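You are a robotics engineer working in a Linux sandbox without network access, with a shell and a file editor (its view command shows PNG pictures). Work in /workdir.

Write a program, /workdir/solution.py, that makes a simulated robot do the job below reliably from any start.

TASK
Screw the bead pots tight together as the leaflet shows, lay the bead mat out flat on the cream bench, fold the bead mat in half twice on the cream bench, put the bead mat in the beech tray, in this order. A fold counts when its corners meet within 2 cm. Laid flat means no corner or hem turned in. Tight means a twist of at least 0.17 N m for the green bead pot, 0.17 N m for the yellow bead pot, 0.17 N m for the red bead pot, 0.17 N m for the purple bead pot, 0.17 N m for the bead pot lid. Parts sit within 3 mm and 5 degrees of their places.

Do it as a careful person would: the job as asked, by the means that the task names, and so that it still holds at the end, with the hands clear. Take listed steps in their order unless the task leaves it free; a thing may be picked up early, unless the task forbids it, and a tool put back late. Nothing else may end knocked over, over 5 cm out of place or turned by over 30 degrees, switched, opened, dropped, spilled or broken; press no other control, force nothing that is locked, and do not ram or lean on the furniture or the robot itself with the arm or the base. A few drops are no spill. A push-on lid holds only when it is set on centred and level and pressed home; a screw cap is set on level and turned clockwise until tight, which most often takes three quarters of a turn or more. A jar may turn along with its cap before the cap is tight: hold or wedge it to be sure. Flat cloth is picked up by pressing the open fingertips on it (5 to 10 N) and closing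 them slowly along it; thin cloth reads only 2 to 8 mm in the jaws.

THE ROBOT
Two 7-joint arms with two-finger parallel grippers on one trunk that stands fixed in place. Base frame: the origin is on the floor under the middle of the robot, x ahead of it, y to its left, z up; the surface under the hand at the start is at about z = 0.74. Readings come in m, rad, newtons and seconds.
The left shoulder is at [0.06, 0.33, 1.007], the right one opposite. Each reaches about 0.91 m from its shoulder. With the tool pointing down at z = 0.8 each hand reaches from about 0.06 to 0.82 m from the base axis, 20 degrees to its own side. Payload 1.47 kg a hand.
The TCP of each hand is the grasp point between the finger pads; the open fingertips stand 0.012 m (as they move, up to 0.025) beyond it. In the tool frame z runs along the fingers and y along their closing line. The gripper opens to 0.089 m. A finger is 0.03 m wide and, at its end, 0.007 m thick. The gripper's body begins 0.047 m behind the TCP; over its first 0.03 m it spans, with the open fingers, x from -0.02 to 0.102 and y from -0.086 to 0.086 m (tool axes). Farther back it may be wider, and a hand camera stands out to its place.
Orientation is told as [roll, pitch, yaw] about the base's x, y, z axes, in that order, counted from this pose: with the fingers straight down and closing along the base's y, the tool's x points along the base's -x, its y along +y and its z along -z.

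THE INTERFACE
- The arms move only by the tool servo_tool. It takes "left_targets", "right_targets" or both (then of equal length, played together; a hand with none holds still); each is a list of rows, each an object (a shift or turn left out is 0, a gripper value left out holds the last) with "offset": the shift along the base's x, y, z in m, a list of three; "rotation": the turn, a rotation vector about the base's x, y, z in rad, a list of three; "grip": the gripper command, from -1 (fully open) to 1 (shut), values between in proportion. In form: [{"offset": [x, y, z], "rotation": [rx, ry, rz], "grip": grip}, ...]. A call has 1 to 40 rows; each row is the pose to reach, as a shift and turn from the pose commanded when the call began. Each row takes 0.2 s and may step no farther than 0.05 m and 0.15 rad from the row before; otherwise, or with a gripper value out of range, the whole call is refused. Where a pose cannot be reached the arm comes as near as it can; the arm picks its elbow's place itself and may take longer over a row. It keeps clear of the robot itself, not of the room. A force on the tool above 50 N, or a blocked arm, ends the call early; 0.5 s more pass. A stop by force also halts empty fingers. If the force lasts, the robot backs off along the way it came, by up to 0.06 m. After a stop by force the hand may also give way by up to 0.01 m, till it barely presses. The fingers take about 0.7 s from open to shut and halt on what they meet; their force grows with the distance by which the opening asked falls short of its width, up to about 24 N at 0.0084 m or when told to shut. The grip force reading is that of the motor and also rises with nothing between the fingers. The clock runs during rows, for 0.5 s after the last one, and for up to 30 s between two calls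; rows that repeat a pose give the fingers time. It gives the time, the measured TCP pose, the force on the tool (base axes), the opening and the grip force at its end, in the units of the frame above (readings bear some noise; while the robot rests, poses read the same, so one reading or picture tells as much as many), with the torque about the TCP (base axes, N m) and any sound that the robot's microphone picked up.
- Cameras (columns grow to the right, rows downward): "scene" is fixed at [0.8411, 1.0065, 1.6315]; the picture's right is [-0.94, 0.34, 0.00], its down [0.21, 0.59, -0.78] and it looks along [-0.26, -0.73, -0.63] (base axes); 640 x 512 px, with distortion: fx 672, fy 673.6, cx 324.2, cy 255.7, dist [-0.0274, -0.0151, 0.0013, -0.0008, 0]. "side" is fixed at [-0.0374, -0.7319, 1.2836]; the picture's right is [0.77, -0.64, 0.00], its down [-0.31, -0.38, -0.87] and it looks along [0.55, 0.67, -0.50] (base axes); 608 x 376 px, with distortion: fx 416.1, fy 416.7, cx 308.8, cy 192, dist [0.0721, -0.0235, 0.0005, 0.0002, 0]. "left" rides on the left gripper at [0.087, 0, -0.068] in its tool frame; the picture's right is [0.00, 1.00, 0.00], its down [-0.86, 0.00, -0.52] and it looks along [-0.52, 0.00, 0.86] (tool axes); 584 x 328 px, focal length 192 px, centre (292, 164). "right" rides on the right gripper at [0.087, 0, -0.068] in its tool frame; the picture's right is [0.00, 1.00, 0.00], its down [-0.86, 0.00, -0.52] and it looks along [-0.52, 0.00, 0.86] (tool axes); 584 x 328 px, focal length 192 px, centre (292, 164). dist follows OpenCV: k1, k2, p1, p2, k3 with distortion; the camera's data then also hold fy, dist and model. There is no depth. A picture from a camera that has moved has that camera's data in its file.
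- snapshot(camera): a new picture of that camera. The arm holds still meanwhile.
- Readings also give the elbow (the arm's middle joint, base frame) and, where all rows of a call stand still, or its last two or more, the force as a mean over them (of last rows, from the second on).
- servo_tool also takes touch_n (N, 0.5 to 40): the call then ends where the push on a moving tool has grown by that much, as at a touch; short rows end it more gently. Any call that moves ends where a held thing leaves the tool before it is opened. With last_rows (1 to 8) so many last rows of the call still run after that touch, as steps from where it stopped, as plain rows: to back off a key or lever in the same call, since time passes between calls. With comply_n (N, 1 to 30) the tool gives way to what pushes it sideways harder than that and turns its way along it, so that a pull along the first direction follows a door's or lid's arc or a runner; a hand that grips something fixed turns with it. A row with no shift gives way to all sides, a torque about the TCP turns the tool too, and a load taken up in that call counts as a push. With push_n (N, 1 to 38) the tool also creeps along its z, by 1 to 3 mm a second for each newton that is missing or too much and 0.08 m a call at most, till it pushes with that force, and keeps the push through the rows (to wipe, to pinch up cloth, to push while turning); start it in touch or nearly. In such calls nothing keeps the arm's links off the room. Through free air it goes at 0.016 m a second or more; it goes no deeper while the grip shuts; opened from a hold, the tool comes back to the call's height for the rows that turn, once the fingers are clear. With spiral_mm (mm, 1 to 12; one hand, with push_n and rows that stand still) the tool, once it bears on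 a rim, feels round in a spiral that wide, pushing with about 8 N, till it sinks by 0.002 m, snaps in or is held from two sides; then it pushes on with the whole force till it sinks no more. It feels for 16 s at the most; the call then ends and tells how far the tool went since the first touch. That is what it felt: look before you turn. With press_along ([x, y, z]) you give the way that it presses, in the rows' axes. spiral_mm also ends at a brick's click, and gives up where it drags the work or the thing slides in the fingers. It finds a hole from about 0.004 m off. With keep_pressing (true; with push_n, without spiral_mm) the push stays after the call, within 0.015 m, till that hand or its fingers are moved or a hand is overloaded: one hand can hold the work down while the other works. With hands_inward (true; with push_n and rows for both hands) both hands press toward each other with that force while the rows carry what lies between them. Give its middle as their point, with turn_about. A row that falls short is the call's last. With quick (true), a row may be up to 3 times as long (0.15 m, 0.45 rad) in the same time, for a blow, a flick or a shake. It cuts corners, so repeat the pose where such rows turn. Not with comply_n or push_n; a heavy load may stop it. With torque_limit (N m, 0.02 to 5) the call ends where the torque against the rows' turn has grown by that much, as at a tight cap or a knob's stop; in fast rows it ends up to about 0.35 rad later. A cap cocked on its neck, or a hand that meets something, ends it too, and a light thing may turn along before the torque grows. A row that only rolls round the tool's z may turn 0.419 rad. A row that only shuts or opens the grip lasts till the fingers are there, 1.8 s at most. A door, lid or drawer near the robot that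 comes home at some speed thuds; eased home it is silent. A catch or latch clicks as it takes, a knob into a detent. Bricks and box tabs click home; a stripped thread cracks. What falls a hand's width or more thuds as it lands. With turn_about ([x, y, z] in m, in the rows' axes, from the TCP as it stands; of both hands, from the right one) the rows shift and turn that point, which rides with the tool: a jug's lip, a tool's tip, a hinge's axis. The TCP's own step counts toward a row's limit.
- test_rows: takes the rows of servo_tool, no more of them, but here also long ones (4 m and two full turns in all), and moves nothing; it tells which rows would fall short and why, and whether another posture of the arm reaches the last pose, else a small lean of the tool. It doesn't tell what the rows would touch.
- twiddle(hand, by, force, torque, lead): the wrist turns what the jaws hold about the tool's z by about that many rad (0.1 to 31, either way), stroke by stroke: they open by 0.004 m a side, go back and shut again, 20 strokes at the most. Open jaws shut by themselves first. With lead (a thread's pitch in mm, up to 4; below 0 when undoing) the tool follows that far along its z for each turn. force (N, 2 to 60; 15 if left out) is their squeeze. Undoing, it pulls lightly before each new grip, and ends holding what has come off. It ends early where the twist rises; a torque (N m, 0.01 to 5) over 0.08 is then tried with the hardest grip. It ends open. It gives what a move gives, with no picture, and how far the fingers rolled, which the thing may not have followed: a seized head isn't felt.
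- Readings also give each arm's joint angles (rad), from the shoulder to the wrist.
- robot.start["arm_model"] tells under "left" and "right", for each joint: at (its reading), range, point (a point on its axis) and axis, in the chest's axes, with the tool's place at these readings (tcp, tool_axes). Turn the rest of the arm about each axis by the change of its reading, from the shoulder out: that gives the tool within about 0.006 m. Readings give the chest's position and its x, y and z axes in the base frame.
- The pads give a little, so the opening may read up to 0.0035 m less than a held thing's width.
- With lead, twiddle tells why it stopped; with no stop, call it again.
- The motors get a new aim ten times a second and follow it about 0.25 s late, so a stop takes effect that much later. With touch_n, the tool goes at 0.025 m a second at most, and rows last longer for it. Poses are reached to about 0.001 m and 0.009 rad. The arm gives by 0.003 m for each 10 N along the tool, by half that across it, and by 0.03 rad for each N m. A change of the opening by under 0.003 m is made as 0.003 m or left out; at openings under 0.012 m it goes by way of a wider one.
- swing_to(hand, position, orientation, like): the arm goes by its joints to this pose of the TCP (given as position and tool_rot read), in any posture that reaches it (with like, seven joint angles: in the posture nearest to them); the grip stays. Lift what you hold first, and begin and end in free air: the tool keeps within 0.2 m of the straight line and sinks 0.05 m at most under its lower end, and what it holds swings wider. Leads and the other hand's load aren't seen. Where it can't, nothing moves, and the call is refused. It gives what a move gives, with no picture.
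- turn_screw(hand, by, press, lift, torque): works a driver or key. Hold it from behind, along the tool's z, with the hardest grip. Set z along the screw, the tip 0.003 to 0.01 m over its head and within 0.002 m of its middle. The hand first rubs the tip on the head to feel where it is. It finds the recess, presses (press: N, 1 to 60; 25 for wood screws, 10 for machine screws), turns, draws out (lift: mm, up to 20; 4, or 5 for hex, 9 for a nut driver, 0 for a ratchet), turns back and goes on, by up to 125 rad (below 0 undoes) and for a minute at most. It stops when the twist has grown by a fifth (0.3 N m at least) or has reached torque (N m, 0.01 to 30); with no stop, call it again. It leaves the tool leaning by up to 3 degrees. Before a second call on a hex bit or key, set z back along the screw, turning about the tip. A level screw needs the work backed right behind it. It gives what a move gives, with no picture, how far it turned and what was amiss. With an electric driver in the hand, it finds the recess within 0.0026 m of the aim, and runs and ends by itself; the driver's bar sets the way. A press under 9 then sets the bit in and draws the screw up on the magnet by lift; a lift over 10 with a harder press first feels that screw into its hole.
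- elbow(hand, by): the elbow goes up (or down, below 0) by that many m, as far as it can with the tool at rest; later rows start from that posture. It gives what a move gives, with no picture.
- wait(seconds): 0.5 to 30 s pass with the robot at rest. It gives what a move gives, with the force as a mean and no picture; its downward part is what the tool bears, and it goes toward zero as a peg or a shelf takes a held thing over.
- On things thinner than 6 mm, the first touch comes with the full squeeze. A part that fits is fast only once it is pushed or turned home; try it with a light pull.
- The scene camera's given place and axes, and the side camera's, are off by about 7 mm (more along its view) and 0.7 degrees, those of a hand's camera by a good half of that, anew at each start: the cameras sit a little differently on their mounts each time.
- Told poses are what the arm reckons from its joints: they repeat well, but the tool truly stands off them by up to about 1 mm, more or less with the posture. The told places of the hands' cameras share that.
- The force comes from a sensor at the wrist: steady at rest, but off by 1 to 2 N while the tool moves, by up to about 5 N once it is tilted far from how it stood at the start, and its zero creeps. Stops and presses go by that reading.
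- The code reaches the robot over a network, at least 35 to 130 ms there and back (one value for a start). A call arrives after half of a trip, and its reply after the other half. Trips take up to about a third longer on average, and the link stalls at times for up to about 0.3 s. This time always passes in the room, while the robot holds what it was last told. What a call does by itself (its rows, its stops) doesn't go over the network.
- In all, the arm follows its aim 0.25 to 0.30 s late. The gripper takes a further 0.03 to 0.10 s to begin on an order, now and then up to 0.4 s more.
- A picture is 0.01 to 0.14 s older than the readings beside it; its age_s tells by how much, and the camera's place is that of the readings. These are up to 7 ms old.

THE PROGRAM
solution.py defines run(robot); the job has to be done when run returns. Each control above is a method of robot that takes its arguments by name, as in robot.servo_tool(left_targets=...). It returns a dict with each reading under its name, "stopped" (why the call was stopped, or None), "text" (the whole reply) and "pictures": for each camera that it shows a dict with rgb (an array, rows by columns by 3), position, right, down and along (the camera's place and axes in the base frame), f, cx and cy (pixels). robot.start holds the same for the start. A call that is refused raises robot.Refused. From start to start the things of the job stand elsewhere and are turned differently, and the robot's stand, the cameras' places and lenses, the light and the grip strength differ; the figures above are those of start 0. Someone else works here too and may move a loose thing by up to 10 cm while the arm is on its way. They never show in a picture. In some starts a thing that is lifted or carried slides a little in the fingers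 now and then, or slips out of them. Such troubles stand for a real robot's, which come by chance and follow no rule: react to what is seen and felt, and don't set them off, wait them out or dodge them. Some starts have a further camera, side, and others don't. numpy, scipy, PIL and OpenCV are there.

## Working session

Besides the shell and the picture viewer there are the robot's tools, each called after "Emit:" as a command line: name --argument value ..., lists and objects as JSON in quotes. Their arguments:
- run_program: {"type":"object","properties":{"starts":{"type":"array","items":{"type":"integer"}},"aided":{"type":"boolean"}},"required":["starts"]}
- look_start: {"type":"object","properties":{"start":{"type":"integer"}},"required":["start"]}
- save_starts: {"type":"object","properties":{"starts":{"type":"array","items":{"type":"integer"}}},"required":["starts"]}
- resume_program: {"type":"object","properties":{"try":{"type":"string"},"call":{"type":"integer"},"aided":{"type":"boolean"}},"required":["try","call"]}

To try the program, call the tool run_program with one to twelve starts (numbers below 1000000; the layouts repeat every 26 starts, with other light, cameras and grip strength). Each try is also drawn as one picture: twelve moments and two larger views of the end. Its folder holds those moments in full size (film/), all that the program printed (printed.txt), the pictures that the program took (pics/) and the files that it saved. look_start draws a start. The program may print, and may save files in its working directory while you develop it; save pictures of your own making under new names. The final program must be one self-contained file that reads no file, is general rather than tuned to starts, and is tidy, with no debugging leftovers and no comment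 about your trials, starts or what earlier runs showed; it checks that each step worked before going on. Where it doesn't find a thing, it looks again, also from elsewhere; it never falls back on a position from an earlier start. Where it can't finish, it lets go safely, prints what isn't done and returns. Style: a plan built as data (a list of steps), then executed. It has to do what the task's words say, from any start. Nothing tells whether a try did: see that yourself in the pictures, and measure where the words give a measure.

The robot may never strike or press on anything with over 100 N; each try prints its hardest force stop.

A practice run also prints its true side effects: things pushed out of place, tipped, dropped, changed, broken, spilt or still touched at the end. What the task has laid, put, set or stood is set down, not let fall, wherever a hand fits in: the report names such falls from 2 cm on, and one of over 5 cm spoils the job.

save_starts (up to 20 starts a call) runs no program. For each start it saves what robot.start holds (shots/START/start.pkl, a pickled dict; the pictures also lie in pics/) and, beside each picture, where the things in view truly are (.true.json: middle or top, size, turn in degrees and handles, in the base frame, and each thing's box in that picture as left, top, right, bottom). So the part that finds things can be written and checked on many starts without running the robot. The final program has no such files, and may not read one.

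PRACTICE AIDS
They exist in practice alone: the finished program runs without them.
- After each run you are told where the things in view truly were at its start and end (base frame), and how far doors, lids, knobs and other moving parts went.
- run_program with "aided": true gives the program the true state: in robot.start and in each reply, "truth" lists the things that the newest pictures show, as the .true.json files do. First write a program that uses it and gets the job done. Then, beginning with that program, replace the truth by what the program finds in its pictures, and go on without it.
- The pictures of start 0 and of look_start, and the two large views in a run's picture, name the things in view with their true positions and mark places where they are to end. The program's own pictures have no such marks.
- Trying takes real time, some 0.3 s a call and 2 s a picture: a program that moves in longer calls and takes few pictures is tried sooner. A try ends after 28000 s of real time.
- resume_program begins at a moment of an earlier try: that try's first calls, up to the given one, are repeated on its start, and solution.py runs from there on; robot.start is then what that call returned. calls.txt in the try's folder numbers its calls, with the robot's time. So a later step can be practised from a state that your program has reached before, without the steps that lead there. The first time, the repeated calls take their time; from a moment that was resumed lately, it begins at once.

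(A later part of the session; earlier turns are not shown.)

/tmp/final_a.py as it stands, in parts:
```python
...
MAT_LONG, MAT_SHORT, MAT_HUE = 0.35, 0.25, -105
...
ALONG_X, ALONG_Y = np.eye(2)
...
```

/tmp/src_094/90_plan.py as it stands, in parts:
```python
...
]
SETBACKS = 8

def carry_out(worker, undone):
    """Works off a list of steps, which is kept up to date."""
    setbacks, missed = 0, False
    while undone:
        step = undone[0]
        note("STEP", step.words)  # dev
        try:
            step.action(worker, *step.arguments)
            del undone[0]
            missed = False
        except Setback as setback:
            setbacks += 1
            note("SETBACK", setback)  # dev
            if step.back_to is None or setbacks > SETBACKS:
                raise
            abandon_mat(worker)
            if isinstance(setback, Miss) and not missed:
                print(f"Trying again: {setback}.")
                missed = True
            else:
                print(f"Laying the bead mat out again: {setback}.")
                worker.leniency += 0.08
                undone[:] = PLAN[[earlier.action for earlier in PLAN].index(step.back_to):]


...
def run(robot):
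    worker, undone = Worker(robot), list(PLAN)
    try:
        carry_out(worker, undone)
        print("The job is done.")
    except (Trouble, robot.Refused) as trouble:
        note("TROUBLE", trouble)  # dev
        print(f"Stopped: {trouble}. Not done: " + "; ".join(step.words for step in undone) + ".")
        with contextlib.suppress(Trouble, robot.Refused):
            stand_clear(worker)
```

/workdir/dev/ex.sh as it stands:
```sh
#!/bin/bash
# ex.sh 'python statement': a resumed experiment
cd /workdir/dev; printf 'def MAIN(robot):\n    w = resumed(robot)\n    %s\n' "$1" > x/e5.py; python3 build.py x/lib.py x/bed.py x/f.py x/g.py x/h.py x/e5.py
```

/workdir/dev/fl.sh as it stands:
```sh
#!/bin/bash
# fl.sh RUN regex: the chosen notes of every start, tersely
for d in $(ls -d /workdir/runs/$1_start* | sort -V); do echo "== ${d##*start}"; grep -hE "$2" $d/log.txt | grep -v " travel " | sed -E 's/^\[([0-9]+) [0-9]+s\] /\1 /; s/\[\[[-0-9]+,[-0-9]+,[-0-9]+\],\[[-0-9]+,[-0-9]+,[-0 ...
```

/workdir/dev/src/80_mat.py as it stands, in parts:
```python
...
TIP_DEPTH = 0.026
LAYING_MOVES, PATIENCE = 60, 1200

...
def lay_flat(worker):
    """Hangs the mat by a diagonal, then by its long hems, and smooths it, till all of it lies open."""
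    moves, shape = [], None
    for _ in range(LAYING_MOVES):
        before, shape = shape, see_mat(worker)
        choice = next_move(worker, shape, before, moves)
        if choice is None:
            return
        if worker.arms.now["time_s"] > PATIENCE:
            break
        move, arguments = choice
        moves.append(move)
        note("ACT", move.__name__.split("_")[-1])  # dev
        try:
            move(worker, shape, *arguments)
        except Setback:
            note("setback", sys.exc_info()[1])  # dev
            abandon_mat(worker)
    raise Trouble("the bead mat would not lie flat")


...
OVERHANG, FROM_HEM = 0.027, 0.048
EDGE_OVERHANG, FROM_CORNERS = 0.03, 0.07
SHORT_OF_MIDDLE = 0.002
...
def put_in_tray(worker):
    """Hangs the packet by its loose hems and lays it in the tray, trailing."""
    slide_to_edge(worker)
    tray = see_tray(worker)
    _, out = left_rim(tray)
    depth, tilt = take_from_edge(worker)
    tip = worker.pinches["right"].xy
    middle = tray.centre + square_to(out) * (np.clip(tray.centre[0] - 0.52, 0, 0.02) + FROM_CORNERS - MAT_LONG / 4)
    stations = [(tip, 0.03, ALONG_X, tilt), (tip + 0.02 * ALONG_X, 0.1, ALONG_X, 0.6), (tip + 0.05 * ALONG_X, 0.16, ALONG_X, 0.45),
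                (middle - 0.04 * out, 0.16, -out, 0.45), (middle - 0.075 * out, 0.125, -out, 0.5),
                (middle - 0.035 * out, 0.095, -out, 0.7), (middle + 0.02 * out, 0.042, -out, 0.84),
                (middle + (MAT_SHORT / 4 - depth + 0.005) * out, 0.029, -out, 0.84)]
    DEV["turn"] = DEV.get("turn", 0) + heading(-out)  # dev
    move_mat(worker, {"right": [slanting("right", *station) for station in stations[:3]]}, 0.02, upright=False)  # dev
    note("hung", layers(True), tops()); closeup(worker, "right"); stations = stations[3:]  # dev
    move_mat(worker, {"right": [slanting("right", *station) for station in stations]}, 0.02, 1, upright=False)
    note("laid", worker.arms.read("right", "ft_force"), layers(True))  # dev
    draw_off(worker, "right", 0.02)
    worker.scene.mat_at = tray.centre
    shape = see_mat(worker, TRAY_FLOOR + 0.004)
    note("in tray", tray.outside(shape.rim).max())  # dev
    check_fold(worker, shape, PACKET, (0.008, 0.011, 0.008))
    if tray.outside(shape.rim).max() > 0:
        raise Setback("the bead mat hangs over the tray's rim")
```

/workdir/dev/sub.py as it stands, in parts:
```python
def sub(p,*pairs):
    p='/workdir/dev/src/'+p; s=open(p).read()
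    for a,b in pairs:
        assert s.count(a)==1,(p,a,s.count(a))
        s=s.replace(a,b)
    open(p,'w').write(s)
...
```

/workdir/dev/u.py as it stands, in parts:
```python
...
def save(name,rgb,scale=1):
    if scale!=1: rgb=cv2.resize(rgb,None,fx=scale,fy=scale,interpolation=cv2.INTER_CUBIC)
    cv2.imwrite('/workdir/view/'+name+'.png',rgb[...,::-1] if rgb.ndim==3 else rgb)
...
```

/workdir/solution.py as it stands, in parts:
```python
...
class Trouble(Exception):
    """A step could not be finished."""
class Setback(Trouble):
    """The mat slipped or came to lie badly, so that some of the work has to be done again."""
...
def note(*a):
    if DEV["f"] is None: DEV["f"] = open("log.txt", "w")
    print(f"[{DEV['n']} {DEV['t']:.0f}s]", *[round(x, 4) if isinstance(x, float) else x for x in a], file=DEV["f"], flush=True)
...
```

```bash
cd /workdir/runs/097_start11; ls . pics film; cat log.txt | cut -c1-260 | grep -v travel; cd ../../dev; ./fl.sh 093 'scooped|hung Q|laid \[|in tray|end depth' 170 | tail -40; ./fl.sh 094 'scooped|hung Q|laid \[|in tray' 150 | tail -40
```

```text
.:
calls.txt
film
film.png
log.txt
m009.png
m025.png
m030.png
m035.png
m043.png
o009.npz
o025.npz
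o043.npz
pics
printed.txt
solution.py

film:
00_382s.png
01_382s.png
02_382s.png
03_389s.png
04_408s.png
05_430s.png
06_430s.png
07_435s.png
08_438s.png
09_446s.png
10_446s.png
11_457s.png

pics:
237_right.json
237_right.png
238_left.json
238_left.png
239_right.json
239_right.png
240_scene.json
240_scene.png
241_scene.json
241_scene.png
245_left.json
245_left.png
246_right.json
246_right.png
253_scene.json
253_scene.png
256_right.json
256_right.png
261_left.json
261_left.png
262_right.json
262_right.png
268_right.json
268_right.png
270_scene.json
270_scene.png
272_scene.json
272_scene.png
273_right.json
273_right.png
275_scene.json
275_scene.png
281_right.json
281_right.png
282_left.json
282_left.png
283_right.json
283_right.png
[9 392s] mat area 0.266 True open 0.27 top 20 d01,23,03,12,02,13 [5, 20, 5, 17, 19, 3] [[390,46,3],[394,43,4],[398,41,20],[394,44,1]]
[9 392s] folded? [4.9 8. ] -1 0.266 4.4 Q[[-4,2,2],[0,-1,3],[4,-3,19]] GAP 20
[16 408s] slid Q[[-4,2,1],[0,-2,3],[2,-4,19]] top 18
[19 412s] tray [ 0.48  -0.382] 0.07 [0.48, -0.382, 0.752] -86.0
[20 415s]    elbow right [ 0.196  -0.443   1.2462] [ 2.147 -0.627 -1.499  1.874 -0.351  1.651 -2.346]
[21 416s]    elbow right [ 0.153  -0.3749  1.286 ] [ 2.161 -0.29  -1.682  1.888 -0.093  1.581 -2.601]
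[25 421s] mat area 0.267 True open 0.27 top 18 d01,23,03,12,02,13 [6, 20, 5, 16, 20, 4] [[259,51,0],[263,47,2],[265,45,18],[263,49,-1]]
[25 421s] end depth 0.0196 0.287 None [ 0.2614 -0.018 ] [[ 0.263  0.049 -0.001]
 [ 0.259  0.051  0.   ]
 [ 0.263  0.047  0.002]
 [ 0.265  0.045  0.018]]
[30 432s] closeup open 0.27 top 18 d01,23,03,12,02,13 [6, 20, 5, 16, 20, 4] [[259,51,0],[263,47,2],[265,45,18],[263,49,-1]]
[32 435s] scooped right 0.0 0.0043 [ 0.9 -0.1  4.9] Q[[-4,3,6],[1,0,10],[20,-2,20]] rim -333/24 -330/18 -325/38 -330/28
[34 438s] hung Q[[-2,-1,9],[-3,8,12],[-5,22,18]] top 185
[35 438s] closeup open 0.12 top 185 d01,23,03,12,02,13 [10, 29, 9, 15, 25, 15] [[300,45,174],[309,46,177],[323,48,183],[301,43,165]]
[37 446s] laid [-0.1 -0.7 -0.4] Q[[-34,53,6],[-28,57,29],[-22,60,40]]
[43 456s] mat area 0.243 True open 0.25 top 33 d01,23,03,12,02,13 [2, 80, 81, 10, 12, 81] [[574,-305,6],[574,-306,8],[572,-307,18],[498,-334,6]]
[43 456s] in tray -0.0341
[43 456s] folded? [-10.8   7.8] -9 0.243 8.0 Q[[-28,76,0],[-27,76,2],[-26,74,12]] GAP 81
[43 456s]                                                        ~~~~~~~~~~~^^^
  File "solution.py", line 2300, in put_in_tray
    check_fold(worker, shape, PACKET, (0.008, 0.011, 0.008))
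    ~~~~~~~~~~^^^^^^^^^^^^^^^^^^^^^^^^^^^^^^^^^^^^^^^^^^^^^^
  File "solution.py", line 2063, in check_fold
    raise Setback("the corners of the fold do not meet")
<run_path>.Setback: the corners of the fold do not meet

[45 456s] END B[533,-630,16]/0  top[0, 0]/0 open 0.25 top 33 d01,23,03,12,02,13 [2, 80, 81, 10, 12, 81] [[574,-305,6],[574,-306,8],[572,-307,18],[498,-334,6]] GAP 81 cpu 10.9473
== 53
498 end depth 0.0171 rim b29/12 t24/17
507 scooped right 0.0032 0.002 [0.4 0.5 0.3] L[1,-3,5]R[11,-7,12] rim b18/19 t26/31
== 54
== 56
528 end depth 0.022 rim b24/12 t-9/25
537 scooped right 0.003 0.002 [-0.1 2.8 2.8] L[-6,-1,1]R[1,29,23] rim b25/6 t-2/29
== 57
506 end depth 0.0212 rim b33/16 t26/20
515 scooped right 0.0033 0.002 [ 0.3 -1. 0.3] L[-4,-2,5]R[8,-6,12] rim b20/21 t27/33
== 58
501 end depth 0.0138 rim b30/28 t20/34
511 scooped right 0.0039 0.0027 [1.4 1.4 3.1] L[18,1,10]R[15,9,4] rim b28/29 t16/33
544 end depth 0.028 0.285 None [ 0.2485 -0.001 ] [[ 0.258 0.073 -0.005]
556 scooped right 0 0.0127 [2.5 0.4 7.5] Q[[19,7,-3],[13,-6,4],[3,-1,17]] rim -274/12 -262/15 -262/32 -260/19
558 hung Q[[-59,33,15],[-48,33,20],[-53,31,36]] top 195
561 laid [1.1 1.2 1. ] Q[[18,15,17],[17,4,22],[1,8,37]]
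567 in tray -0.0304
== 59
== 60
386 end depth 0.0196 rim b29/17 t25/32
395 scooped right 0.0026 0.0026 [0.7 1.4 4.5] L[-2,5,9]R[-3,10,11] rim b14/30 t4/41
428 end depth 0.0273 0.285 None [ 0.2507 -0.054 ] [[ 0.262 0.018 -0.011]
440 scooped right 0 0.008 [ 2.5 -0.8 14. ] Q[[-6,5,5],[-6,1,5],[-7,-1,23]] rim -332/12 -326/7 -327/30 -329/12
442 hung Q[[-5,-5,10],[1,-8,8],[2,-7,27]] top 189
445 laid [ 0.2 0. -0.3] Q[[-7,7,9],[-9,-1,5],[-16,-1,30]]
450 in tray -0.0167
== 61
== 63
445 end depth 0.0139 rim b24/23 t22/30
455 scooped right 0.0025 0.0028 [-0.5 1.6 3.5] L[-5,-6,0]R[-3,2,1] rim b18/37 t16/38
489 end depth 0.0145 0.28 None [ 0.2585 -0.0186] [[ 0.263 0.055 -0.009]
498 scooped right 0 0.0088 [1.3 0.3 5.7] Q[[-5,-4,12],[-6,-13,6],[-21,-12,34]] rim -326/-3 -329/-15 -320/19 -317/-9
500 hung Q[[-1,7,6],[5,7,5],[4,2,33]] top 195
503 laid [ 0. -0.2 -0.2] Q[[-1,1,15],[-1,-7,13],[-16,-8,37]]
509 in tray -0.0112
== 64
593 end depth 0.0183 rim b26/15 t22/26
602 scooped right 0.0027 0.0024 [-1.3 0.7 5.3] L[-2,-2,1]R[-4,3,-1] rim b11/30 t7/29
== 65
== 66
449 scooped right 0.0016 0.0121 [-0.4 0.1 -0.7] L[-5,-2,10]R[2,-5,2] rim b19/22 t24/24
== 67
420 scooped right 0.0013 0.0029 [0.3 1.4 3.9] L[-2,8,5]R[-9,9,7] rim b18/27 t13/34
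== 68
== 69
446 scooped right 0.0019 0.0029 [-1.3 0. 5.2] L[-8,-8,1]R[-5,-1,2] rim b22/32 t23/34
611 scooped right 0.0016 0.0029 [-1. -0.9 2.1] L[-4,-2,0]R[-4,-3,2] rim b21/30 t24/32
== 70
== 71
423 scooped right 0.0013 0.0029 [0.1 1.4 5. ] L[-1,4,2]R[-6,4,6] rim b25/33 t23/39
466 scooped right 0 0.0104 [-3.3 -1.8 8.7] Q[[-24,0,-6],[-39,-6,2],[-47,-15,7]] rim -251/-17 -260/-11 -230/-4 -241/-9
468 hung Q[[4,-24,2],[15,-34,13],[25,-37,19]] top 184
471 laid [ 0.4 -0.1 -0.1] Q[[-26,-1,-7],[-40,-6,0],[-45,-14,4]]
477 in tray -0.0035
== 72
374 scooped right 0.0014 0.0028 [0.5 0.6 0.7] L[-3,7,8]R[-3,-2,10] rim b16/25 t18/35
495 scooped right 0.0015 0.0032 [0.7 1.6 5. ] L[2,3,14]R[-7,3,-2] rim b22/32 t20/30
535 scooped right 0 0.0623 [-0.2 0.8 -0.1] Q[[-14,5,16],[-8,10,18],[-4,11,22]] rim -289/-5 -288/-21 -298/1 -295/-3
565 scooped right 0 0.0623 [ 0. 0.3 -0.3] Q[[-21,5,9],[-20,10,17],[-18,11,24]] rim -292/-21 -294/-30 -299/-6 -297/-13
== 73
488 scooped right 0.001 0.0029 [-0.4 1.8 3.7] L[-3,1,7]R[-11,7,-4] rim b24/41 t16/37
== 74
477 scooped right 0.0016 0.0029 [0.1 1.9 6.1] L[-7,-2,7]R[-2,10,1] rim b21/34 t11/35
== 75
406 scooped right 0.0017 0.0027 [-0.3 -0.3 5.4] L[-3,4,9]R[-5,0,-1] rim b15/37 t13/36
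447 scooped right 0 0.006 [-8.3 -1. 3.6] Q[[-3,7,10],[1,1,16],[0,-4,18]] rim -358/11 -351/1 -347/19 -351/17
449 hung Q[[-9,12,8],[-4,20,15],[3,20,20]] top 190
452 laid [-0.2 -0.2 -0.1] Q[[1,12,17],[6,8,24],[5,2,31]]
471 in tray -0.0368
== 76
547 scooped right 0.0012 0.0028 [ 0.8 -0.5 5.7] L[-5,-1,4]R[-6,-1,1] rim b18/35 t19/36
590 scooped right 0 0.0087 [ 1.5 -1.4 5.3] Q[[-6,0,2],[-13,1,15],[-20,-1,35]] rim -319/-27 -319/-29 -319/6 -321/-14
592 hung Q[[-6,-4,5],[34,31,178],[0,51,211]] top 188
595 laid [ 0.7 -1.9 -0.4] Q[[2,62,7],[34,190,-8],[24,187,12]]
602 in tray 0.0063
== 77
437 scooped right 0.0012 0.0028 [ 0.6 -0.3 5.8] L[-5,-4,3]R[-7,0,4] rim b23/26 t24/30
479 scooped right 0 0.062 [ 0.3 -0.7 -0.2] Q[[-7,-4,3],[-8,-2,5],[-6,-6,8]] rim -293/-5 -298/-8 -291/0 -295/-3
511 scooped right 0 0.062 [ 0. -0.8 0. ] Q[[-5,-4,0],[-7,-2,2],[-6,-6,5]] rim -293/-17 -297/-17 -291/-12 -295/-15
```

```bash
cd /workdir/runs/097_start11; python3 -c "
from PIL import Image
fs=['m030.png','m035.png','pics/281_right.png','pics/282_left.png']
ims=[Image.open(f).convert('RGB') for f in fs]
print([i.size for i in ims])
ims=[i.resize((int(i.width*380/i.height),380)) for i in ims]
W=max(ims[0].width+ims[1].width,ims[2].width+ims[3].width)
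o=Image.new('RGB',(W,760))
o.paste(ims[0],(0,0));o.paste(ims[1],(ims[0].width,0));o.paste(ims[2],(0,380));o.paste(ims[3],(ims[2].width,380));o.save('/tmp/v.png')"
```

```text
[(420, 360), (420, 360), (584, 328), (584, 328)]
```

View /tmp/v.png

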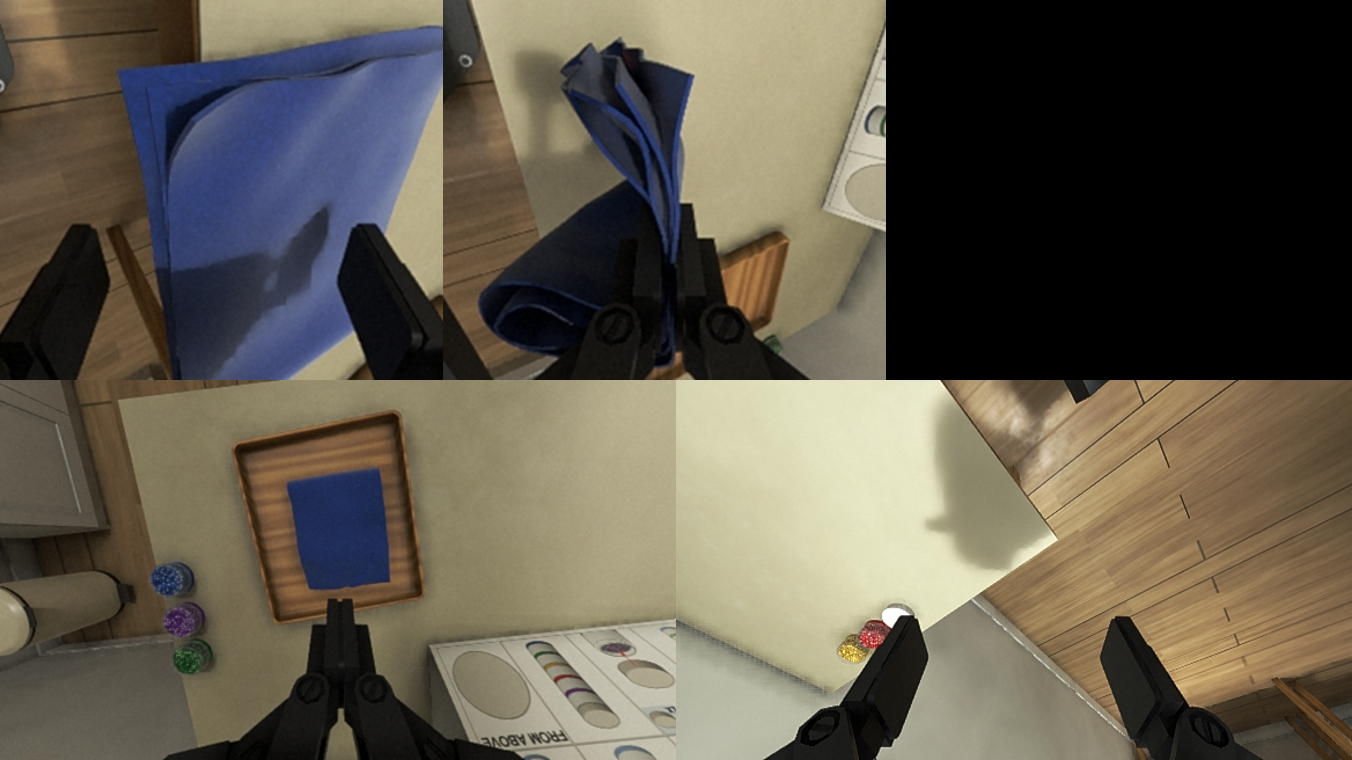

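```bash
cd /workdir/dev; cat > /tmp/e.py <<'EOF'
from sub import *
sub('80_mat.py',
 ('EDGE_OVERHANG, FROM_CORNERS = 0.03, 0.07','EDGE_OVERHANG, FROM_CORNERS = 0.032, 0.06'),
 ('''(middle + 0.02 * out, 0.042, -out, 0.84),
                (middle + (MAT_SHORT / 4 - depth + 0.005) * out, 0.029, -out, 0.84)]''',
  '''(middle + 0.01 * out, 0.072, -out, 0.84),
                (end - 0.006 * out, 0.056, -out, 0.84), (end, 0.029, -out, 0.84)]'''),
 ('''    stations = [(tip, 0.03, ALONG_X, tilt),''','''    end = middle + (MAT_SHORT / 4 - depth + 0.008) * out
    stations = [(tip, 0.03, ALONG_X, tilt),'''),
)
EOF
PYTHONPATH=. python3 /tmp/e.py; ./ex.sh 'calibrated(w,"080_start11"); match_order([[-4,2,2],[0,-1,3],[4,-3,19]]); DEV["tilt"]=0.55; put_in_tray(w)'
```

```text
(no output)
```

Emit:
resume_program --try "083_start11" --call 197 --aided true

```text
start 11: the program ran to its end; ended at 456 s after 45 calls; force stops 0; side effects: none; picture: runs/098_start11/film.png
truly, at the start (base frame, m): blue bead pot middle [0.634, -0.041, 0.756], turned 82.0 degrees; green bead pot middle [0.413, -0.046, 0.756], turned -60.0 degrees; yellow bead pot middle [0.555, 0.132, 0.756], turned -67.0 degrees; red bead pot middle [0.584, 0.042, 0.756], turned 88.0 degrees; purple bead pot middle [0.526, -0.113, 0.756], turned 71.0 degrees; bead pot lid middle [0.619, 0.237, 0.747], turned -8.0 degrees; bead mat middle [0.47, 0.307, 0.758], its own corners [[0.419, 0.42, 0.754], [0.502, 0.33, 0.75], [0.48, 0.265, 0.771], [0.494, 0.382, 0.741]], 26% lying open; cream bench top [0.587, -0.04, 0.74], turned -90.0 degrees; beech tray top [0.48, -0.381, 0.745], turned -86.0 degrees; beech tray middle [0.48, -0.381, 0.752], turned -86.0 degrees; bead pot leaflet middle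 [0.781, -0.04, 0.873], turned -90.0 degrees
truly, at the end (base frame, m): blue bead pot middle [0.533, -0.63, 0.756], turned 10.0 degrees; green bead pot middle [0.658, -0.626, 0.756], turned -45.0 degrees; yellow bead pot middle [0.694, 0.525, 0.756], turned -43.0 degrees; red bead pot middle [0.633, 0.526, 0.756], turned 93.0 degrees; purple bead pot middle [0.597, -0.626, 0.756], turned 70.0 degrees; bead pot lid middle [0.571, 0.527, 0.747], turned -51.0 degrees; bead mat middle [0.484, -0.364, 0.749], its own corners [[0.561, -0.291, 0.748], [0.559, -0.295, 0.75], [0.555, -0.298, 0.765], [0.56, -0.294, 0.746]], 26% lying open; cream bench top [0.587, -0.04, 0.74], turned -90.0 degrees; beech tray top [0.48, -0.382, 0.745], turned -86.0 degrees; beech tray middle [0.48, -0.382, 0.752], turned -86.0 degrees; bead pot leaflet middle [0.781, -0.04, 0.873], turned -90.0 degrees
```

```bash
cd /workdir/dev; ./fl.sh 098 'bench edge|folded\?|scooped|SETBACK|slid|hung|end depth|laid \[|in tray| ! |Error' 240; nproc
```

```text
== 11
9 folded? [4.7 7.8] -1 0.266 4.5 Q[[-4,2,2],[0,-1,3],[4,-3,19]] GAP 20
16 slid Q[[-5,2,1],[-1,-1,4],[1,-3,20]] top 17
25 end depth 0.0227 0.287 None [ 0.2583 -0.008 ] [[ 0.261 0.049 -0.003]
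32 scooped right 0 0.0043 [ 1. -1.1 6.5] Q[[5,4,12],[13,1,15],[29,-6,21]] rim -333/30 -330/18 -320/39 -329/33
34 hung Q[[-3,-1,9],[-3,14,14],[4,34,21]] top 187
37 laid [-0.4 -0.6 -0.4] Q[[-4,3,9],[14,7,27],[33,-7,43]]
43 in tray -0.0335
43 folded? [-0.4 5.5] -6 0.253 5.5 Q[[-3,1,2],[1,-1,4],[4,-5,19]] GAP 20
2
```

```bash
cd /workdir/runs; for d in 09[0-4]_start*; do echo $d $(stat -c %y $d/solution.py | cut -c12-19) $(ls -tr $d/pics | head -1 | xargs -I{} stat -c %y $d/pics/{} | cut -c12-19) $(stat -c %y $d/calls.txt | cut -c12-19) $(tail -1 $d/calls.txt | cut -c1-40); done
```

```text
090_start11 07:48:44 00:00:00 00:00:00 228 431.9 s snapshot
091_start11 07:51:48 00:00:00 00:00:00 247 465.1 s snapshot
092_start11 07:57:34 00:00:00 00:00:00 248 465.9 s snapshot
093_start52 08:04:22 00:00:00 00:00:00 531 835.7 s snapshot
093_start53 08:04:26 00:00:00 00:00:00 611 1002.6 s snapshot
093_start54 08:04:29 00:00:00 00:00:00 195 316.9 s snapshot
093_start56 08:04:25 00:00:00 00:00:00 620 1001.2 s snapshot
093_start57 08:03:47 00:00:00 00:00:00 602 1004.2 s snapshot
093_start58 08:03:42 00:00:00 00:00:00 596 1003.3 s snapshot
093_start59 08:04:25 00:00:00 00:00:00 633 1001.3 s snapshot
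093_start60 08:03:49 00:00:00 00:00:00 452 729.2 s snapshot
093_start61 08:03:43 00:00:00 00:00:00 594 1000.6 s snapshot
093_start63 08:03:45 00:00:00 00:00:00 511 805.6 s snapshot
093_start64 08:03:42 00:00:00 00:00:00 615 1001.2 s snapshot
093_start65 08:04:23 00:00:00 00:00:00 173 315.1 s snapshot
094_start66 08:51:49 00:00:00 00:00:00 589 1000.7 s snapshot
094_start67 08:53:08 00:00:00 00:00:00 597 1000.3 s snapshot
094_start68 08:53:09 00:00:00 00:00:00 588 1002.8 s snapshot
094_start69 08:51:51 00:00:00 00:00:00 617 1001.3 s snapshot
094_start70 08:53:07 00:00:00 00:00:00 576 1001.9 s snapshot
094_start71 08:51:47 00:00:00 00:00:00 569 1002.8 s snapshot
094_start72 08:51:49 00:00:00 00:00:00 603 1001.7 s snapshot
094_start73 08:51:50 00:00:00 00:00:00 580 1001.5 s snapshot
094_start74 08:53:10 00:00:00 00:00:00 621 1001.3 s snapshot
094_start75 08:51:48 00:00:00 00:00:00 606 1000.8 s snapshot
094_start76 08:52:57 00:00:00 00:00:00 613 1007.4 s snapshot
094_start77 08:53:00 00:00:00 00:00:00 572 1006.5 s snapshot
```

```bash
cd /workdir/dev; cat > /tmp/e.py <<'EOF'
from sub import *
sub('80_mat.py', ('LAYING_MOVES, PATIENCE = 60, 1200','LAYING_MOVES, PATIENCE = 60, 1480'),
 ('''        if worker.arms.now["time_s"] > PATIENCE:
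            break
''','''        if worker.arms.now["time_s"] > PATIENCE:
            raise Trouble("the time set for the job is up")
'''))
sub('90_plan.py', ('SETBACKS = 8','SETBACKS = 14'), ('worker.leniency += 0.08','worker.leniency += 0.06'),
 ('''        note("STEP", step.words)  # dev
''','''        print(f"{worker.arms.now['time_s']:.0f} s: {step.words}")
        note("STEP", step.words)  # dev
'''))
EOF
PYTHONPATH=. python3 /tmp/e.py; python3 build.py --final; python3 ck.py x; python3 -m py_compile ../solution.py && echo compiled; grep -nE "DEV|\bsys\b|\bnote\(|# dev|open\(|truth" ../solution.py; grep -n "#" ../solution.py | grep -v "^[0-9]*:# ---" | head; wc -l ../solution.py; sed -n 1,80p ../solution.py
```

```text
undefined set()
unused [] []
compiled
816:# Balls that cover a hand, in tool axes: x, y, z, radius, and the share of the opening that adds to y.
2316 ../solution.py
"""Screw the bead pots into a tower, lay the bead mat flat, fold it twice, put it in the tray."""
import contextlib
import itertools
import math
from dataclasses import dataclass, replace

import cv2
import numpy as np
from scipy import ndimage, optimize
from scipy.spatial.transform import Rotation

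BENCH_Z = 0.74
SIDES = ("left", "right")
SHOULDER = {"left": np.array([0.06, 0.33, 1.007]), "right": np.array([0.06, -0.33, 1.007])}
OUTWARD = {"left": 1.0, "right": -1.0}
FULL_OPENING = 0.0888

BENCH_SIZE = np.array([0.60, 1.22])
LEAFLET_WIDTH, LEAFLET_DEPTH, LEAFLET_HEIGHT = 0.42, 0.195, 0.265
TRAY_SIZE, TRAY_HEIGHT, TRAY_FLOOR, TRAY_HUE = np.array([0.26, 0.23]), 0.025, 0.005, 58
MAT_LONG, MAT_SHORT, MAT_HUE = 0.35, 0.25, -105
MAT_DIAGONAL = math.hypot(MAT_LONG, MAT_SHORT)
POT_RADIUS, BEAD_RADIUS, BEAD_HEIGHT, POT_PITCH = 0.025, 0.021, 0.025, 0.026


@dataclass(frozen=True)
class Part:
    """A pot or the lid; hue and strength are those of its colour against the cream bench."""
    name: str
    hue: float
    strength: float
    height: float = 0.031


BLUE = Part("blue bead pot", -110, 0.60)
LID = Part("bead pot lid", -103, 0.14, 0.013)
TOWER = (BLUE, Part("green bead pot", 178, 0.38), Part("yellow bead pot", 80, 0.55),
         Part("red bead pot", 20, 0.52), Part("purple bead pot", -64, 0.48), LID)


class Trouble(Exception):
    """A step could not be finished."""


class Setback(Trouble):
    """The mat slipped or came to lie badly, so that some of the work has to be done again."""


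class Miss(Setback):
    """A hand came up empty; the same step may be tried again."""


def unit(v):
    v = np.asarray(v, float)
    return v / max(np.linalg.norm(v), 1e-9)


def dist(a, b):
    return float(np.linalg.norm(np.asarray(a, float) - np.asarray(b, float)))


def heading(v):
    return math.atan2(v[1], v[0])


def toward(angle):
    return np.array([math.cos(angle), math.sin(angle)])


def wrap(angle):
    return (angle + math.pi) % math.tau - math.pi


def above(xy, height):
    """The point (or points) at a height over the bench."""
    xy = np.asarray(xy, float)[..., :2]
    return np.concatenate([xy, np.broadcast_to(BENCH_Z + np.asarray(height), xy.shape[:-1])[..., None]], -1)


# ---------------------------------------------------------------- moving the arms
```

```bash
cd /workdir/dev; cat src/10_motion.py; python3 acts.py 094 | cut -c1-260
```

```text
# ---------------------------------------------------------------- moving the arms

TOOL_DOWN = np.diag([-1.0, 1.0, -1.0])
REACH_MARGIN = 0.012
USUAL_POSTURE = {"left": [1.3, -0.45, -0.9, 2.2, -0.4, 1.2, -2.55], "right": [1.2, -0.25, -0.7, 2.2, -0.2, 1.2, -2.55]}


@dataclass(frozen=True)
class Pose:
    """A place of the TCP. Yaw is not wrapped; a positive pitch raises the hand's camera."""
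    at: np.ndarray
    yaw: float
    pitch: float = 0.0
    width: float = None
    roll: float = 0.0

    @property
    def angles(self):
        return np.array([self.roll, self.pitch, self.yaw])

    @property
    def axes(self):
        return Rotation.from_euler("xyz", self.angles).as_matrix() @ TOOL_DOWN

    @property
    def height(self):
        return float(self.at[2] - BENCH_Z)

    def raised(self, by, **changes):
        return replace(self, at=self.at + (0.0, 0.0, by), **changes)

    def over(self, xy, height=None, **changes):
        return replace(self, at=above(xy, self.height if height is None else height), **changes)

    def steps_to(self, goal, step, turn):
        roll, _, yaw = goal.angles - self.angles
        steepest = max(abs(math.sin(pose.pitch)) for pose in (self, goal))
        angle = math.sqrt(dist(self.angles, goal.angles) ** 2 + 2 * abs(roll * yaw) * steepest)
        return max(1, math.ceil(dist(self.at, goal.at) / step), math.ceil(angle / turn))

    def blend(self, goal, count):
        """Evenly spaced poses on the way to the goal, which is the last of them."""
        shares = np.arange(1, count + 1)[:, None] / count
        return [Pose(at, yaw, pitch, goal.width, roll) for at, (roll, pitch, yaw) in
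                zip(self.at + shares * (goal.at - self.at), self.angles + shares * (goal.angles - self.angles))]


def tip_length(width):
    """How far the fingertips stand beyond the TCP at an opening."""
    return math.sqrt(0.055 ** 2 - (0.0355 - (FULL_OPENING - width) / 2) ** 2) - 0.030


def grip_value(width):
    return float(np.clip(1 - 2 * width / FULL_OPENING, -1, 1))


def spare_reach(side, at, along=(0.0, 0.0, -1.0)):
    """How much the arm could still stretch with the TCP at a point (or points) and the fingers along a line."""
    along = np.asarray(along)
    out = at - 0.247 * along - SHOULDER[side]
    across = out - (out * along).sum(-1, keepdims=True) * along
    across /= np.maximum(np.linalg.norm(across, axis=-1, keepdims=True), 1e-6)
    return 0.645 - np.linalg.norm(out - 0.076 * across, axis=-1)


def reaches(side, *poses, margin=REACH_MARGIN):
    return all(spare_reach(side, pose.at, pose.axes[:, 2]) > margin for pose in poses)


def leaned(side, pose, margin=REACH_MARGIN):
    """An upright pose, with the fingers leaning away from the shoulder as far as the reach demands."""
    ahead = toward(bearing(side, pose.at) - pose.yaw)
    for lean in np.sin(np.arange(0.0, 1.1, 0.05)):
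        roll = math.asin(lean * ahead[1])
        leaning = replace(pose, roll=roll, pitch=-math.asin(lean * ahead[0] / math.cos(roll)))
        if reaches(side, leaning, margin=margin):
            break
    return leaning


def bearing(side, xy):
    return heading(np.asarray(xy)[:2] - SHOULDER[side][:2])


def yaw_range(side, xy):
    """The yaws that the wrist takes with ease over a place, lowest first."""
    ahead = bearing(side, xy)
    ends = ahead + OUTWARD[side] * np.array([0.0, 5.5])
    return float(ends.min()), float(ends.max())


def yaws_like(side, xy, yaw, period=math.tau):
    low, high = yaw_range(side, xy)
    first = low + (yaw - low) % period
    return [float(y) for y in np.arange(first, high + 1e-9, period)]


class Arms:
    """The robot's controls in terms of absolute poses."""

    def __init__(self, robot):
        self.robot = robot
        self.now = robot.start

    def call(self, control, **arguments):
        """Runs a control; returns why it ended early, if it did."""
        self.now = getattr(self.robot, control)(**arguments)
        return self.now["stopped"] or ("out of reach" if "out of reach" in self.now["text"] else None)

    def read(self, side, name):
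        return np.array(self.now[f"{side}_{name}"], float)

    def at(self, side):
        return self.read(side, "position")

    def opening(self, side):
        return float(self.read(side, "opening"))

    def axes(self, side):
        return Rotation.from_euler("xyz", self.read(side, "tool_rot")).as_matrix() @ TOOL_DOWN

    def pose(self, side):
        roll, pitch, yaw = self.read(side, "tool_rot")
        rough = OUTWARD[side] * (self.read(side, "joint angles")[6] + math.pi)
        return Pose(self.at(side), rough + wrap(yaw - rough), pitch, None, roll)

    def sampled(self, paths, step):
        """The paths of one or both hands, cut into rows of equal count."""
        last = {side: self.pose(side) for side in paths}
        rows = {side: [] for side in paths}
        for leg in zip(*paths.values()):
            goals = dict(zip(paths, leg))
            count = max(last[side].steps_to(goal, step, 0.135) for side, goal in goals.items())
            for side, goal in goals.items():
                rows[side] += last[side].blend(goal, count)
            last = goals
        return rows

    def follow(self, paths, step=0.04, settle=0, **options):
        """Moves through lists of poses, {side: [pose, ...]}; returns why it stopped early, if so."""
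        rows = {side: poses + poses[-1:] * settle for side, poses in self.sampled(paths, step).items()}
        origin = {side: (self.at(side), self.axes(side)) for side in rows}
        while any(rows.values()):
            count = min(self.rows_in_call(poses, origin[side][1]) for side, poses in rows.items())
            targets = {f"{side}_targets": [self.row(pose, *origin[side]) for pose in poses[:count]]
                       for side, poses in rows.items()}
            stopped = self.call("servo_tool", **targets, **options)
            origin = {side: (poses[count - 1].at, poses[count - 1].axes) for side, poses in rows.items()}
            rows = {side: poses[count:] for side, poses in rows.items()}
            if stopped:
                return stopped
        return None

    @staticmethod
    def rows_in_call(poses, axes):
        turns = [Rotation.from_matrix(pose.axes @ axes.T).magnitude() for pose in poses[:40]]
        return next((i for i, turn in enumerate(turns) if turn > 2.95), len(turns))

    @staticmethod
    def row(pose, at, axes):
        row = {"offset": (pose.at - at).tolist(),
               "rotation": Rotation.from_matrix(pose.axes @ axes.T).as_rotvec().tolist()}
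        if pose.width is not None:
            row["grip"] = grip_value(pose.width)
        return row

    def persist(self, paths, step, settle=0, upright=True):
        """Follows paths; where an arm falls short it goes on with its fingers leaning farther, and at last unturned."""
        for margin in (REACH_MARGIN, 0.035, 0.06, 0.08):
            leader = next(iter(paths))
            stations = [self.at(leader), *(pose.at for pose in paths[leader])]
            stopped = self.follow({side: [leaned(side, pose, margin) if upright else pose for pose in poses]
                                   for side, poses in paths.items()}, step, settle)
            if stopped != "out of reach":
                return stopped
            if all(dist(self.at(side), poses[-1].at) < 0.012 for side, poses in paths.items()):
                return None
            leg = np.argmin([dist(a, self.at(leader)) + dist(self.at(leader), b) - dist(a, b)
                             for a, b in zip(stations, stations[1:])])
            paths = {side: [replace(pose, yaw=self.pose(side).yaw) if margin > REACH_MARGIN else pose
                            for pose in poses[leg:]] for side, poses in paths.items()}
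        return stopped

    def go(self, side, *poses, **options):
        return self.follow({side: list(poses)}, **options)

    def go_exactly(self, side, pose, step=0.02):
        stopped = self.go(side, pose, step=step, settle=1)
        if not stopped and dist(self.at(side), pose.at) > 0.0005:
            stopped = self.go(side, pose, settle=1)
        return stopped

    def rows(self, side, rows, **options):
        return self.call("servo_tool", **{f"{side}_targets": rows}, **options)

    def grip(self, side, width):
        self.rows(side, [{"grip": grip_value(width)}])
        return self.opening(side)

    def roll(self, angles, step=0.4, settle=0, **options):
        """Turns upright tools on the spot, {side: angle}, anticlockwise from above if positive."""
        count = max(1, math.ceil(max(map(abs, angles.values())) / step))
        shares = np.minimum(np.arange(1, count + settle + 1) / count, 1)
        return self.call("servo_tool", **{f"{side}_targets": [{"rotation": [0, 0, angle * share]} for share in shares]
                                          for side, angle in angles.items()}, **options)

    def weigh(self, side):
        """The downward pull on a hand at rest."""
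        self.rows(side, [{}] * 4)
        return -float(self.read(side, "ft_force")[2])

    def jammed(self, side):
        """Whether one of the joints that swing the elbow round is at its end."""
        return np.abs(self.read(side, "joint angles")[[0, 2]]).max() > 2.95

    def awkward(self, side):
        """Whether the arm stands mirrored or with its elbow locked straight."""
        joints = self.read(side, "joint angles")
        return joints[3] < 0.25 or abs(wrap(joints[0] - USUAL_POSTURE[side][0])) > 1.9 or self.jammed(side)

    def raise_elbow(self, side):
        """Lifts the elbow if it has sagged to one side of the line from the shoulder to the hand."""
        ahead = toward(bearing(side, self.at(side) - 0.247 * self.axes(side)[:, 2]))
        elbow = self.read(side, "elbow") - SHOULDER[side]
        if abs(ahead[0] * elbow[1] - ahead[1] * elbow[0]) > 0.14:
            note("   elbow", side, self.read(side, "elbow"), self.read(side, "joint angles"))  # dev
            self.call("elbow", hand=side, by=max(0.28 - elbow[2], 0.02))
            note("   elbow", side, self.read(side, "elbow"), self.read(side, "joint angles"))  # dev

    def resettle(self, side, at):
        self.call("swing_to", hand=side, position=list(at), orientation=[0.0, 0.0, 0.0], like=USUAL_POSTURE[side])

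    def ease(self, side):
        """Takes a push back, so that the arm no longer springs."""
        for _ in range(3):
            if self.read(side, "ft_force")[2] > 2.5:
                self.rows(side, [{}] * 3, push_n=1)


094 66 |382: 27D 55H 98s 98s 98C 75H 99=OK@661 |768: 29D 53H 87C 96s 101=OK@982
094 67 |381: 25D 58H 98s 99=OK@558 |710: 23D!b 25D 32H 38D
094 68 |370: 23D 54H 61H 41D 40D 42H 39D 56H 72H
094 69 |367: 28D 42H 87C 69H 96s 99=OK@605 |712: 27D 31H 94C 98s 99=OK@917
094 70 |518: 29D 56H 42D 64H 65D 46H 46D
094 71 |432: 31D 59H 98=OK@583 |758: 23F 16D!b 28D!p 29D
094 72 |333: 24D 52H 90s 99=OK@505 |580: 30D 58H 98s 101=OK@732 |919: 24D
094 73 |409: 25D 30H 32D 52H 91C 99=OK@754 |862: 28D 24H 62H
094 74 |399: 30D 58H 94C 72H 96s 99=OK@652 |876: 25D 59H
094 75 |340: 31D 55H 79H 98s 100=OK@556 |737: 22F 25D 56H 92s 93C
094 76 |384: 23D 56H 84H 95s 97C 82H 84H 88C 67H 96s 99=OK@807 |991: 32F
094 77 |386: 26D 51H 94C 77H 98s 101=OK@640 |861: 23D!b 20D!b 19D
```

```bash
cd /workdir/dev; grep -n "Refused\|except \|suppress" src/*.py; cat > /tmp/e.py <<'EOF'
from sub import *
sub('10_motion.py', ('''        self.now = getattr(self.robot, control)(**arguments)
''','''        try:
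            self.now = getattr(self.robot, control)(**arguments)
        except self.robot.Refused as refusal:
            raise Setback(f"a move was refused ({refusal})") from refusal
'''))
sub('90_plan.py', ('except (Trouble, robot.Refused) as trouble','except Trouble as trouble'), ('suppress(Trouble, robot.Refused)','suppress(Trouble)'))
EOF
PYTHONPATH=. python3 /tmp/e.py; python3 build.py --final; python3 ck.py x; python3 -m py_compile ../solution.py && echo compiled; cat src/60_pots.py | sed -n 215,375p
```

```text
src/80_mat.py:226:        except Setback:
src/90_plan.py:36:        except Setback as setback:
src/90_plan.py:66:    except (Trouble, robot.Refused) as trouble:
src/90_plan.py:69:        with contextlib.suppress(Trouble, robot.Refused):
undefined set()
unused [] []
compiled
    arms.go(side, pose.raised(0.013), step=0.005)
    gain = arms.weigh(side) - alone
    note("weigh", gain, gain / len(worker.scene.stack))  # dev
    if not holds(worker, side) or gain < 0.4 * POT_WEIGHT * len(worker.scene.stack):
        return False
    arms.go(side, pose.raised(-0.007), step=0.003, touch_n=2)
    return True


def turn_on(worker, side):
    """Sets the held part on the tower's neck and gives it a turn; returns whether the tower then hangs by it."""
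    arms, scene = worker.arms, worker.scene
    expected = scene.top_of(BLUE)[1] + POT_PITCH + NECK + worker.hang[side]
    alone = arms.weigh(side)
    arms.go(side, arms.pose(side).raised(-0.037), step=0.004, touch_n=3)
    arms.rows(side, [{}] * 4, push_n=10)
    first = arms.pose(side).height
    note("set on", round(first - expected, 4), arms.read(side, "ft_force"), state())  # dev
    if not holds(worker, side):
        return False
    if not -0.005 < first - expected < 0.0021 and not tower_hangs(worker, side, first, alone):
        return False
    arms.roll({side: -4.5}, push_n=10)
    note("turned", round(first - arms.pose(side).height, 4), arms.read(side, "ft_force"), arms.read(side, "ft_torque"), state())  # dev
    return tower_hangs(worker, side, first, alone)


def seat(arms, side):
    """Turns the part that has taken the thread on, stroke by stroke, till it resists."""
    start = arms.pose(side)
    for _ in range(3):
        arms.ease(side)
        arms.grip(side, 0.062)
        arms.roll({side: 2.8})
        arms.go_exactly(side, arms.pose(side).over(start.at, start.height + 0.001, pitch=0.0, roll=0.0))
        arms.grip(side, 0.0)
        arms.rows(side, [{}] * 3, push_n=12)
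        stopped = arms.roll({side: -2.8}, step=0.3, push_n=12, torque_limit=SEATING_TWIST)
        note("seated", arms.read(side, "ft_force"), arms.read(side, "ft_torque"), round(arms.pose(side).yaw - start.yaw, 2), bool(stopped), state())  # dev
        if stopped:
            return


def screw_on(worker, part):
    """Fetches a part and screws it on top of the tower."""
    arms, scene = worker.arms, worker.scene
    for _ in range(6):
        side = pick(worker, part, lambda: grasps(worker, part, hands_for(scene.places[BLUE]),
                                                 liked=lambda hand: screwing_yaw(hand, scene.places[BLUE])))
        if side is None:
            shift(worker, part, scene.places[BLUE])
        elif line_up(worker, side, part) and turn_on(worker, side):
            seat(arms, side)
            scene.stack.append(part)
            worker.moved(BLUE, arms.at(side))
            let_go(worker, side)
            return
        elif holds(worker, side):
            arms.go(side, arms.pose(side).raised(0.012))
            put_down(worker, side, part, free_place(scene, part, side, scene.places[BLUE], scene.places[BLUE]))
            worker.search(BLUE)
    raise Trouble(f"the {part.name} would not go on")


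def holder_poses(xy):
    """Where the right hand waits beside the tower, and where it holds the lowest pot."""
    back = toward(HOLDER.yaw)
    return [HOLDER.over(xy + back * distance) for distance in (0.085, 0.011)]


def tightening_place(scene, near):
    grid = Grid(scene.bench.low + 0.07, scene.bench.high - 0.07, 0.02)
    places = grid.points.reshape(-1, 2)
    places = places[(spare_reach("left", above(places, 0.22)) > 0.03) & (places[:, 0] > 0.34) & (places[:, 1] < 0.42)]

    def cost(xy):
        poses = holder_poses(xy)
        balls = np.concatenate([hand_balls(poses, FULL_OPENING).reshape(-1, 4), [(*above(xy, 0.02), 0.04)],
                                [(*above(xy, 0.2), 0.11)]])
        gap = min(scene.gap(balls, BLUE).min(), scene.mat_gap(balls).min())
        return (100 * max(0.02 - gap, 0) + 9 * (not reaches("right", *poses)) + dist(xy, near)
                + 2 * dist(xy, (0.47, 0.02)))

    return min(places, key=cost)


def tighten(worker):
    """One hand holds the lowest pot while the other twists the lid, which tightens every joint between them."""
    arms, scene = worker.arms, worker.scene
    for _ in range(5):
        if "left" not in hands_for(scene.places[BLUE]):
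            shift(worker, BLUE, np.array([0.45, 0.1]))
        place = tightening_place(scene, scene.places[BLUE])
        square = yaws_like("left", place, HOLDER.yaw)[-1]
        if not pick(worker, BLUE, lambda: grasps(worker, BLUE, ["left"], liked=lambda hand: square + 0.9)):
            continue
        standing = Pose(above(place, worker.hang["left"]), square + 0.9)
        waiting, holding = holder_poses(place)
        if carry(worker, "left", BLUE, standing.raised(0.008)):
            arms.go("left", standing.raised(-0.012), step=0.004, touch_n=3)
            worker.travel("right", waiting.raised(0.1))
            arms.go("right", waiting, step=0.025)
            arms.go("left", standing.over(place, arms.pose("left").height + TOWER_LIFT), step=0.012, settle=1)
            tight = holds(worker, "left") and twist_held(worker, holding, standing.raised(TOWER_LIFT), square - 0.8)
            arms.go("right", waiting, step=0.02)
            if holds(worker, "left"):
                arms.go("left", standing.raised(0.012), step=0.012)
            worker.rest("right")
            if holds(worker, "left"):
                put_down(worker, "left", BLUE, parking_place(scene) if tight else place)
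            else:
                worker.hang["left"] = 0.0
                worker.search(BLUE)
            if tight:
                return
    raise Trouble("the tower could not be tightened")


def regrip(arms, side, pose):
    arms.grip(side, 0.062)
    arms.roll({side: pose.yaw - arms.pose(side).yaw})
    arms.go_exactly(side, pose)
    arms.grip(side, 0.0)


def twist_held(worker, holding, lifted, last_yaw):
    """Shuts the right hand on the lifted tower and twists the lid with the left; returns whether it is tight."""
    arms, twist = worker.arms, 0.0
    if arms.go("right", holding, step=0.015, settle=1, touch_n=10):
        return False
    slack = arms.read("left", "ft_torque")[2]
    if abs(arms.grip("right", 0.0) - 2 * POT_RADIUS) < 0.004:
        note("holding", arms.read("left", "ft_force"), arms.read("right", "ft_force"), slack, arms.read("right", "elbow"), state())  # dev
        for turn in range(30):
            if turn == 0 or arms.pose("left").yaw < last_yaw:
                regrip(arms, "left", lifted.raised(TOWER_DEPTH - LID_DEPTH))
            arms.roll({"left": -0.3 if twist < 0.25 else -0.15}, step=0.075, settle=1)
            twist = arms.read("left", "ft_torque")[2] - slack
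            note("twist", round(twist, 3), round(arms.pose("left").yaw - last_yaw, 2), arms.read("right", "ft_torque"), state())  # dev
            if twist > TIGHT_TWIST or any(abs(arms.opening(side) - 2 * POT_RADIUS) > 0.004 for side in SIDES):
                break
        regrip(arms, "left", lifted)
    arms.grip("right", FULL_OPENING)
    return twist > TIGHT_TWIST


def parking_place(scene):
    """Where the finished tower is farthest from the work on the mat."""
    points, near, line = scene.grid.points, scene.bench.low[0], mat_line(scene)
    work = [Box(np.array([near + 0.18, line - 0.2]), np.array([0.40, 0.84])),
            Box(np.array([near + 0.1, line + 0.2]), np.array([0.26, 0.44]))]
    score = (np.min([np.minimum(box.outside(points), 0.22) for box in work] + [scene.from_mat], axis=0)
             + 3 * np.minimum(scene.room(points, BLUE), 0.06) - ~upright_reach("left", points))
    return scene.grid.best(score)[0]


def mat_line(scene):
    """The y about which the mat is laid out: as near straight ahead as the tray allows."""
    return max(0.0, scene.tray.corners[:, 1].max() + 0.23)
```

```bash
cd /workdir; cp solution.py /tmp/final_b.py; cp -r dev/src /tmp/src_099
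```

```text
(no output)
```

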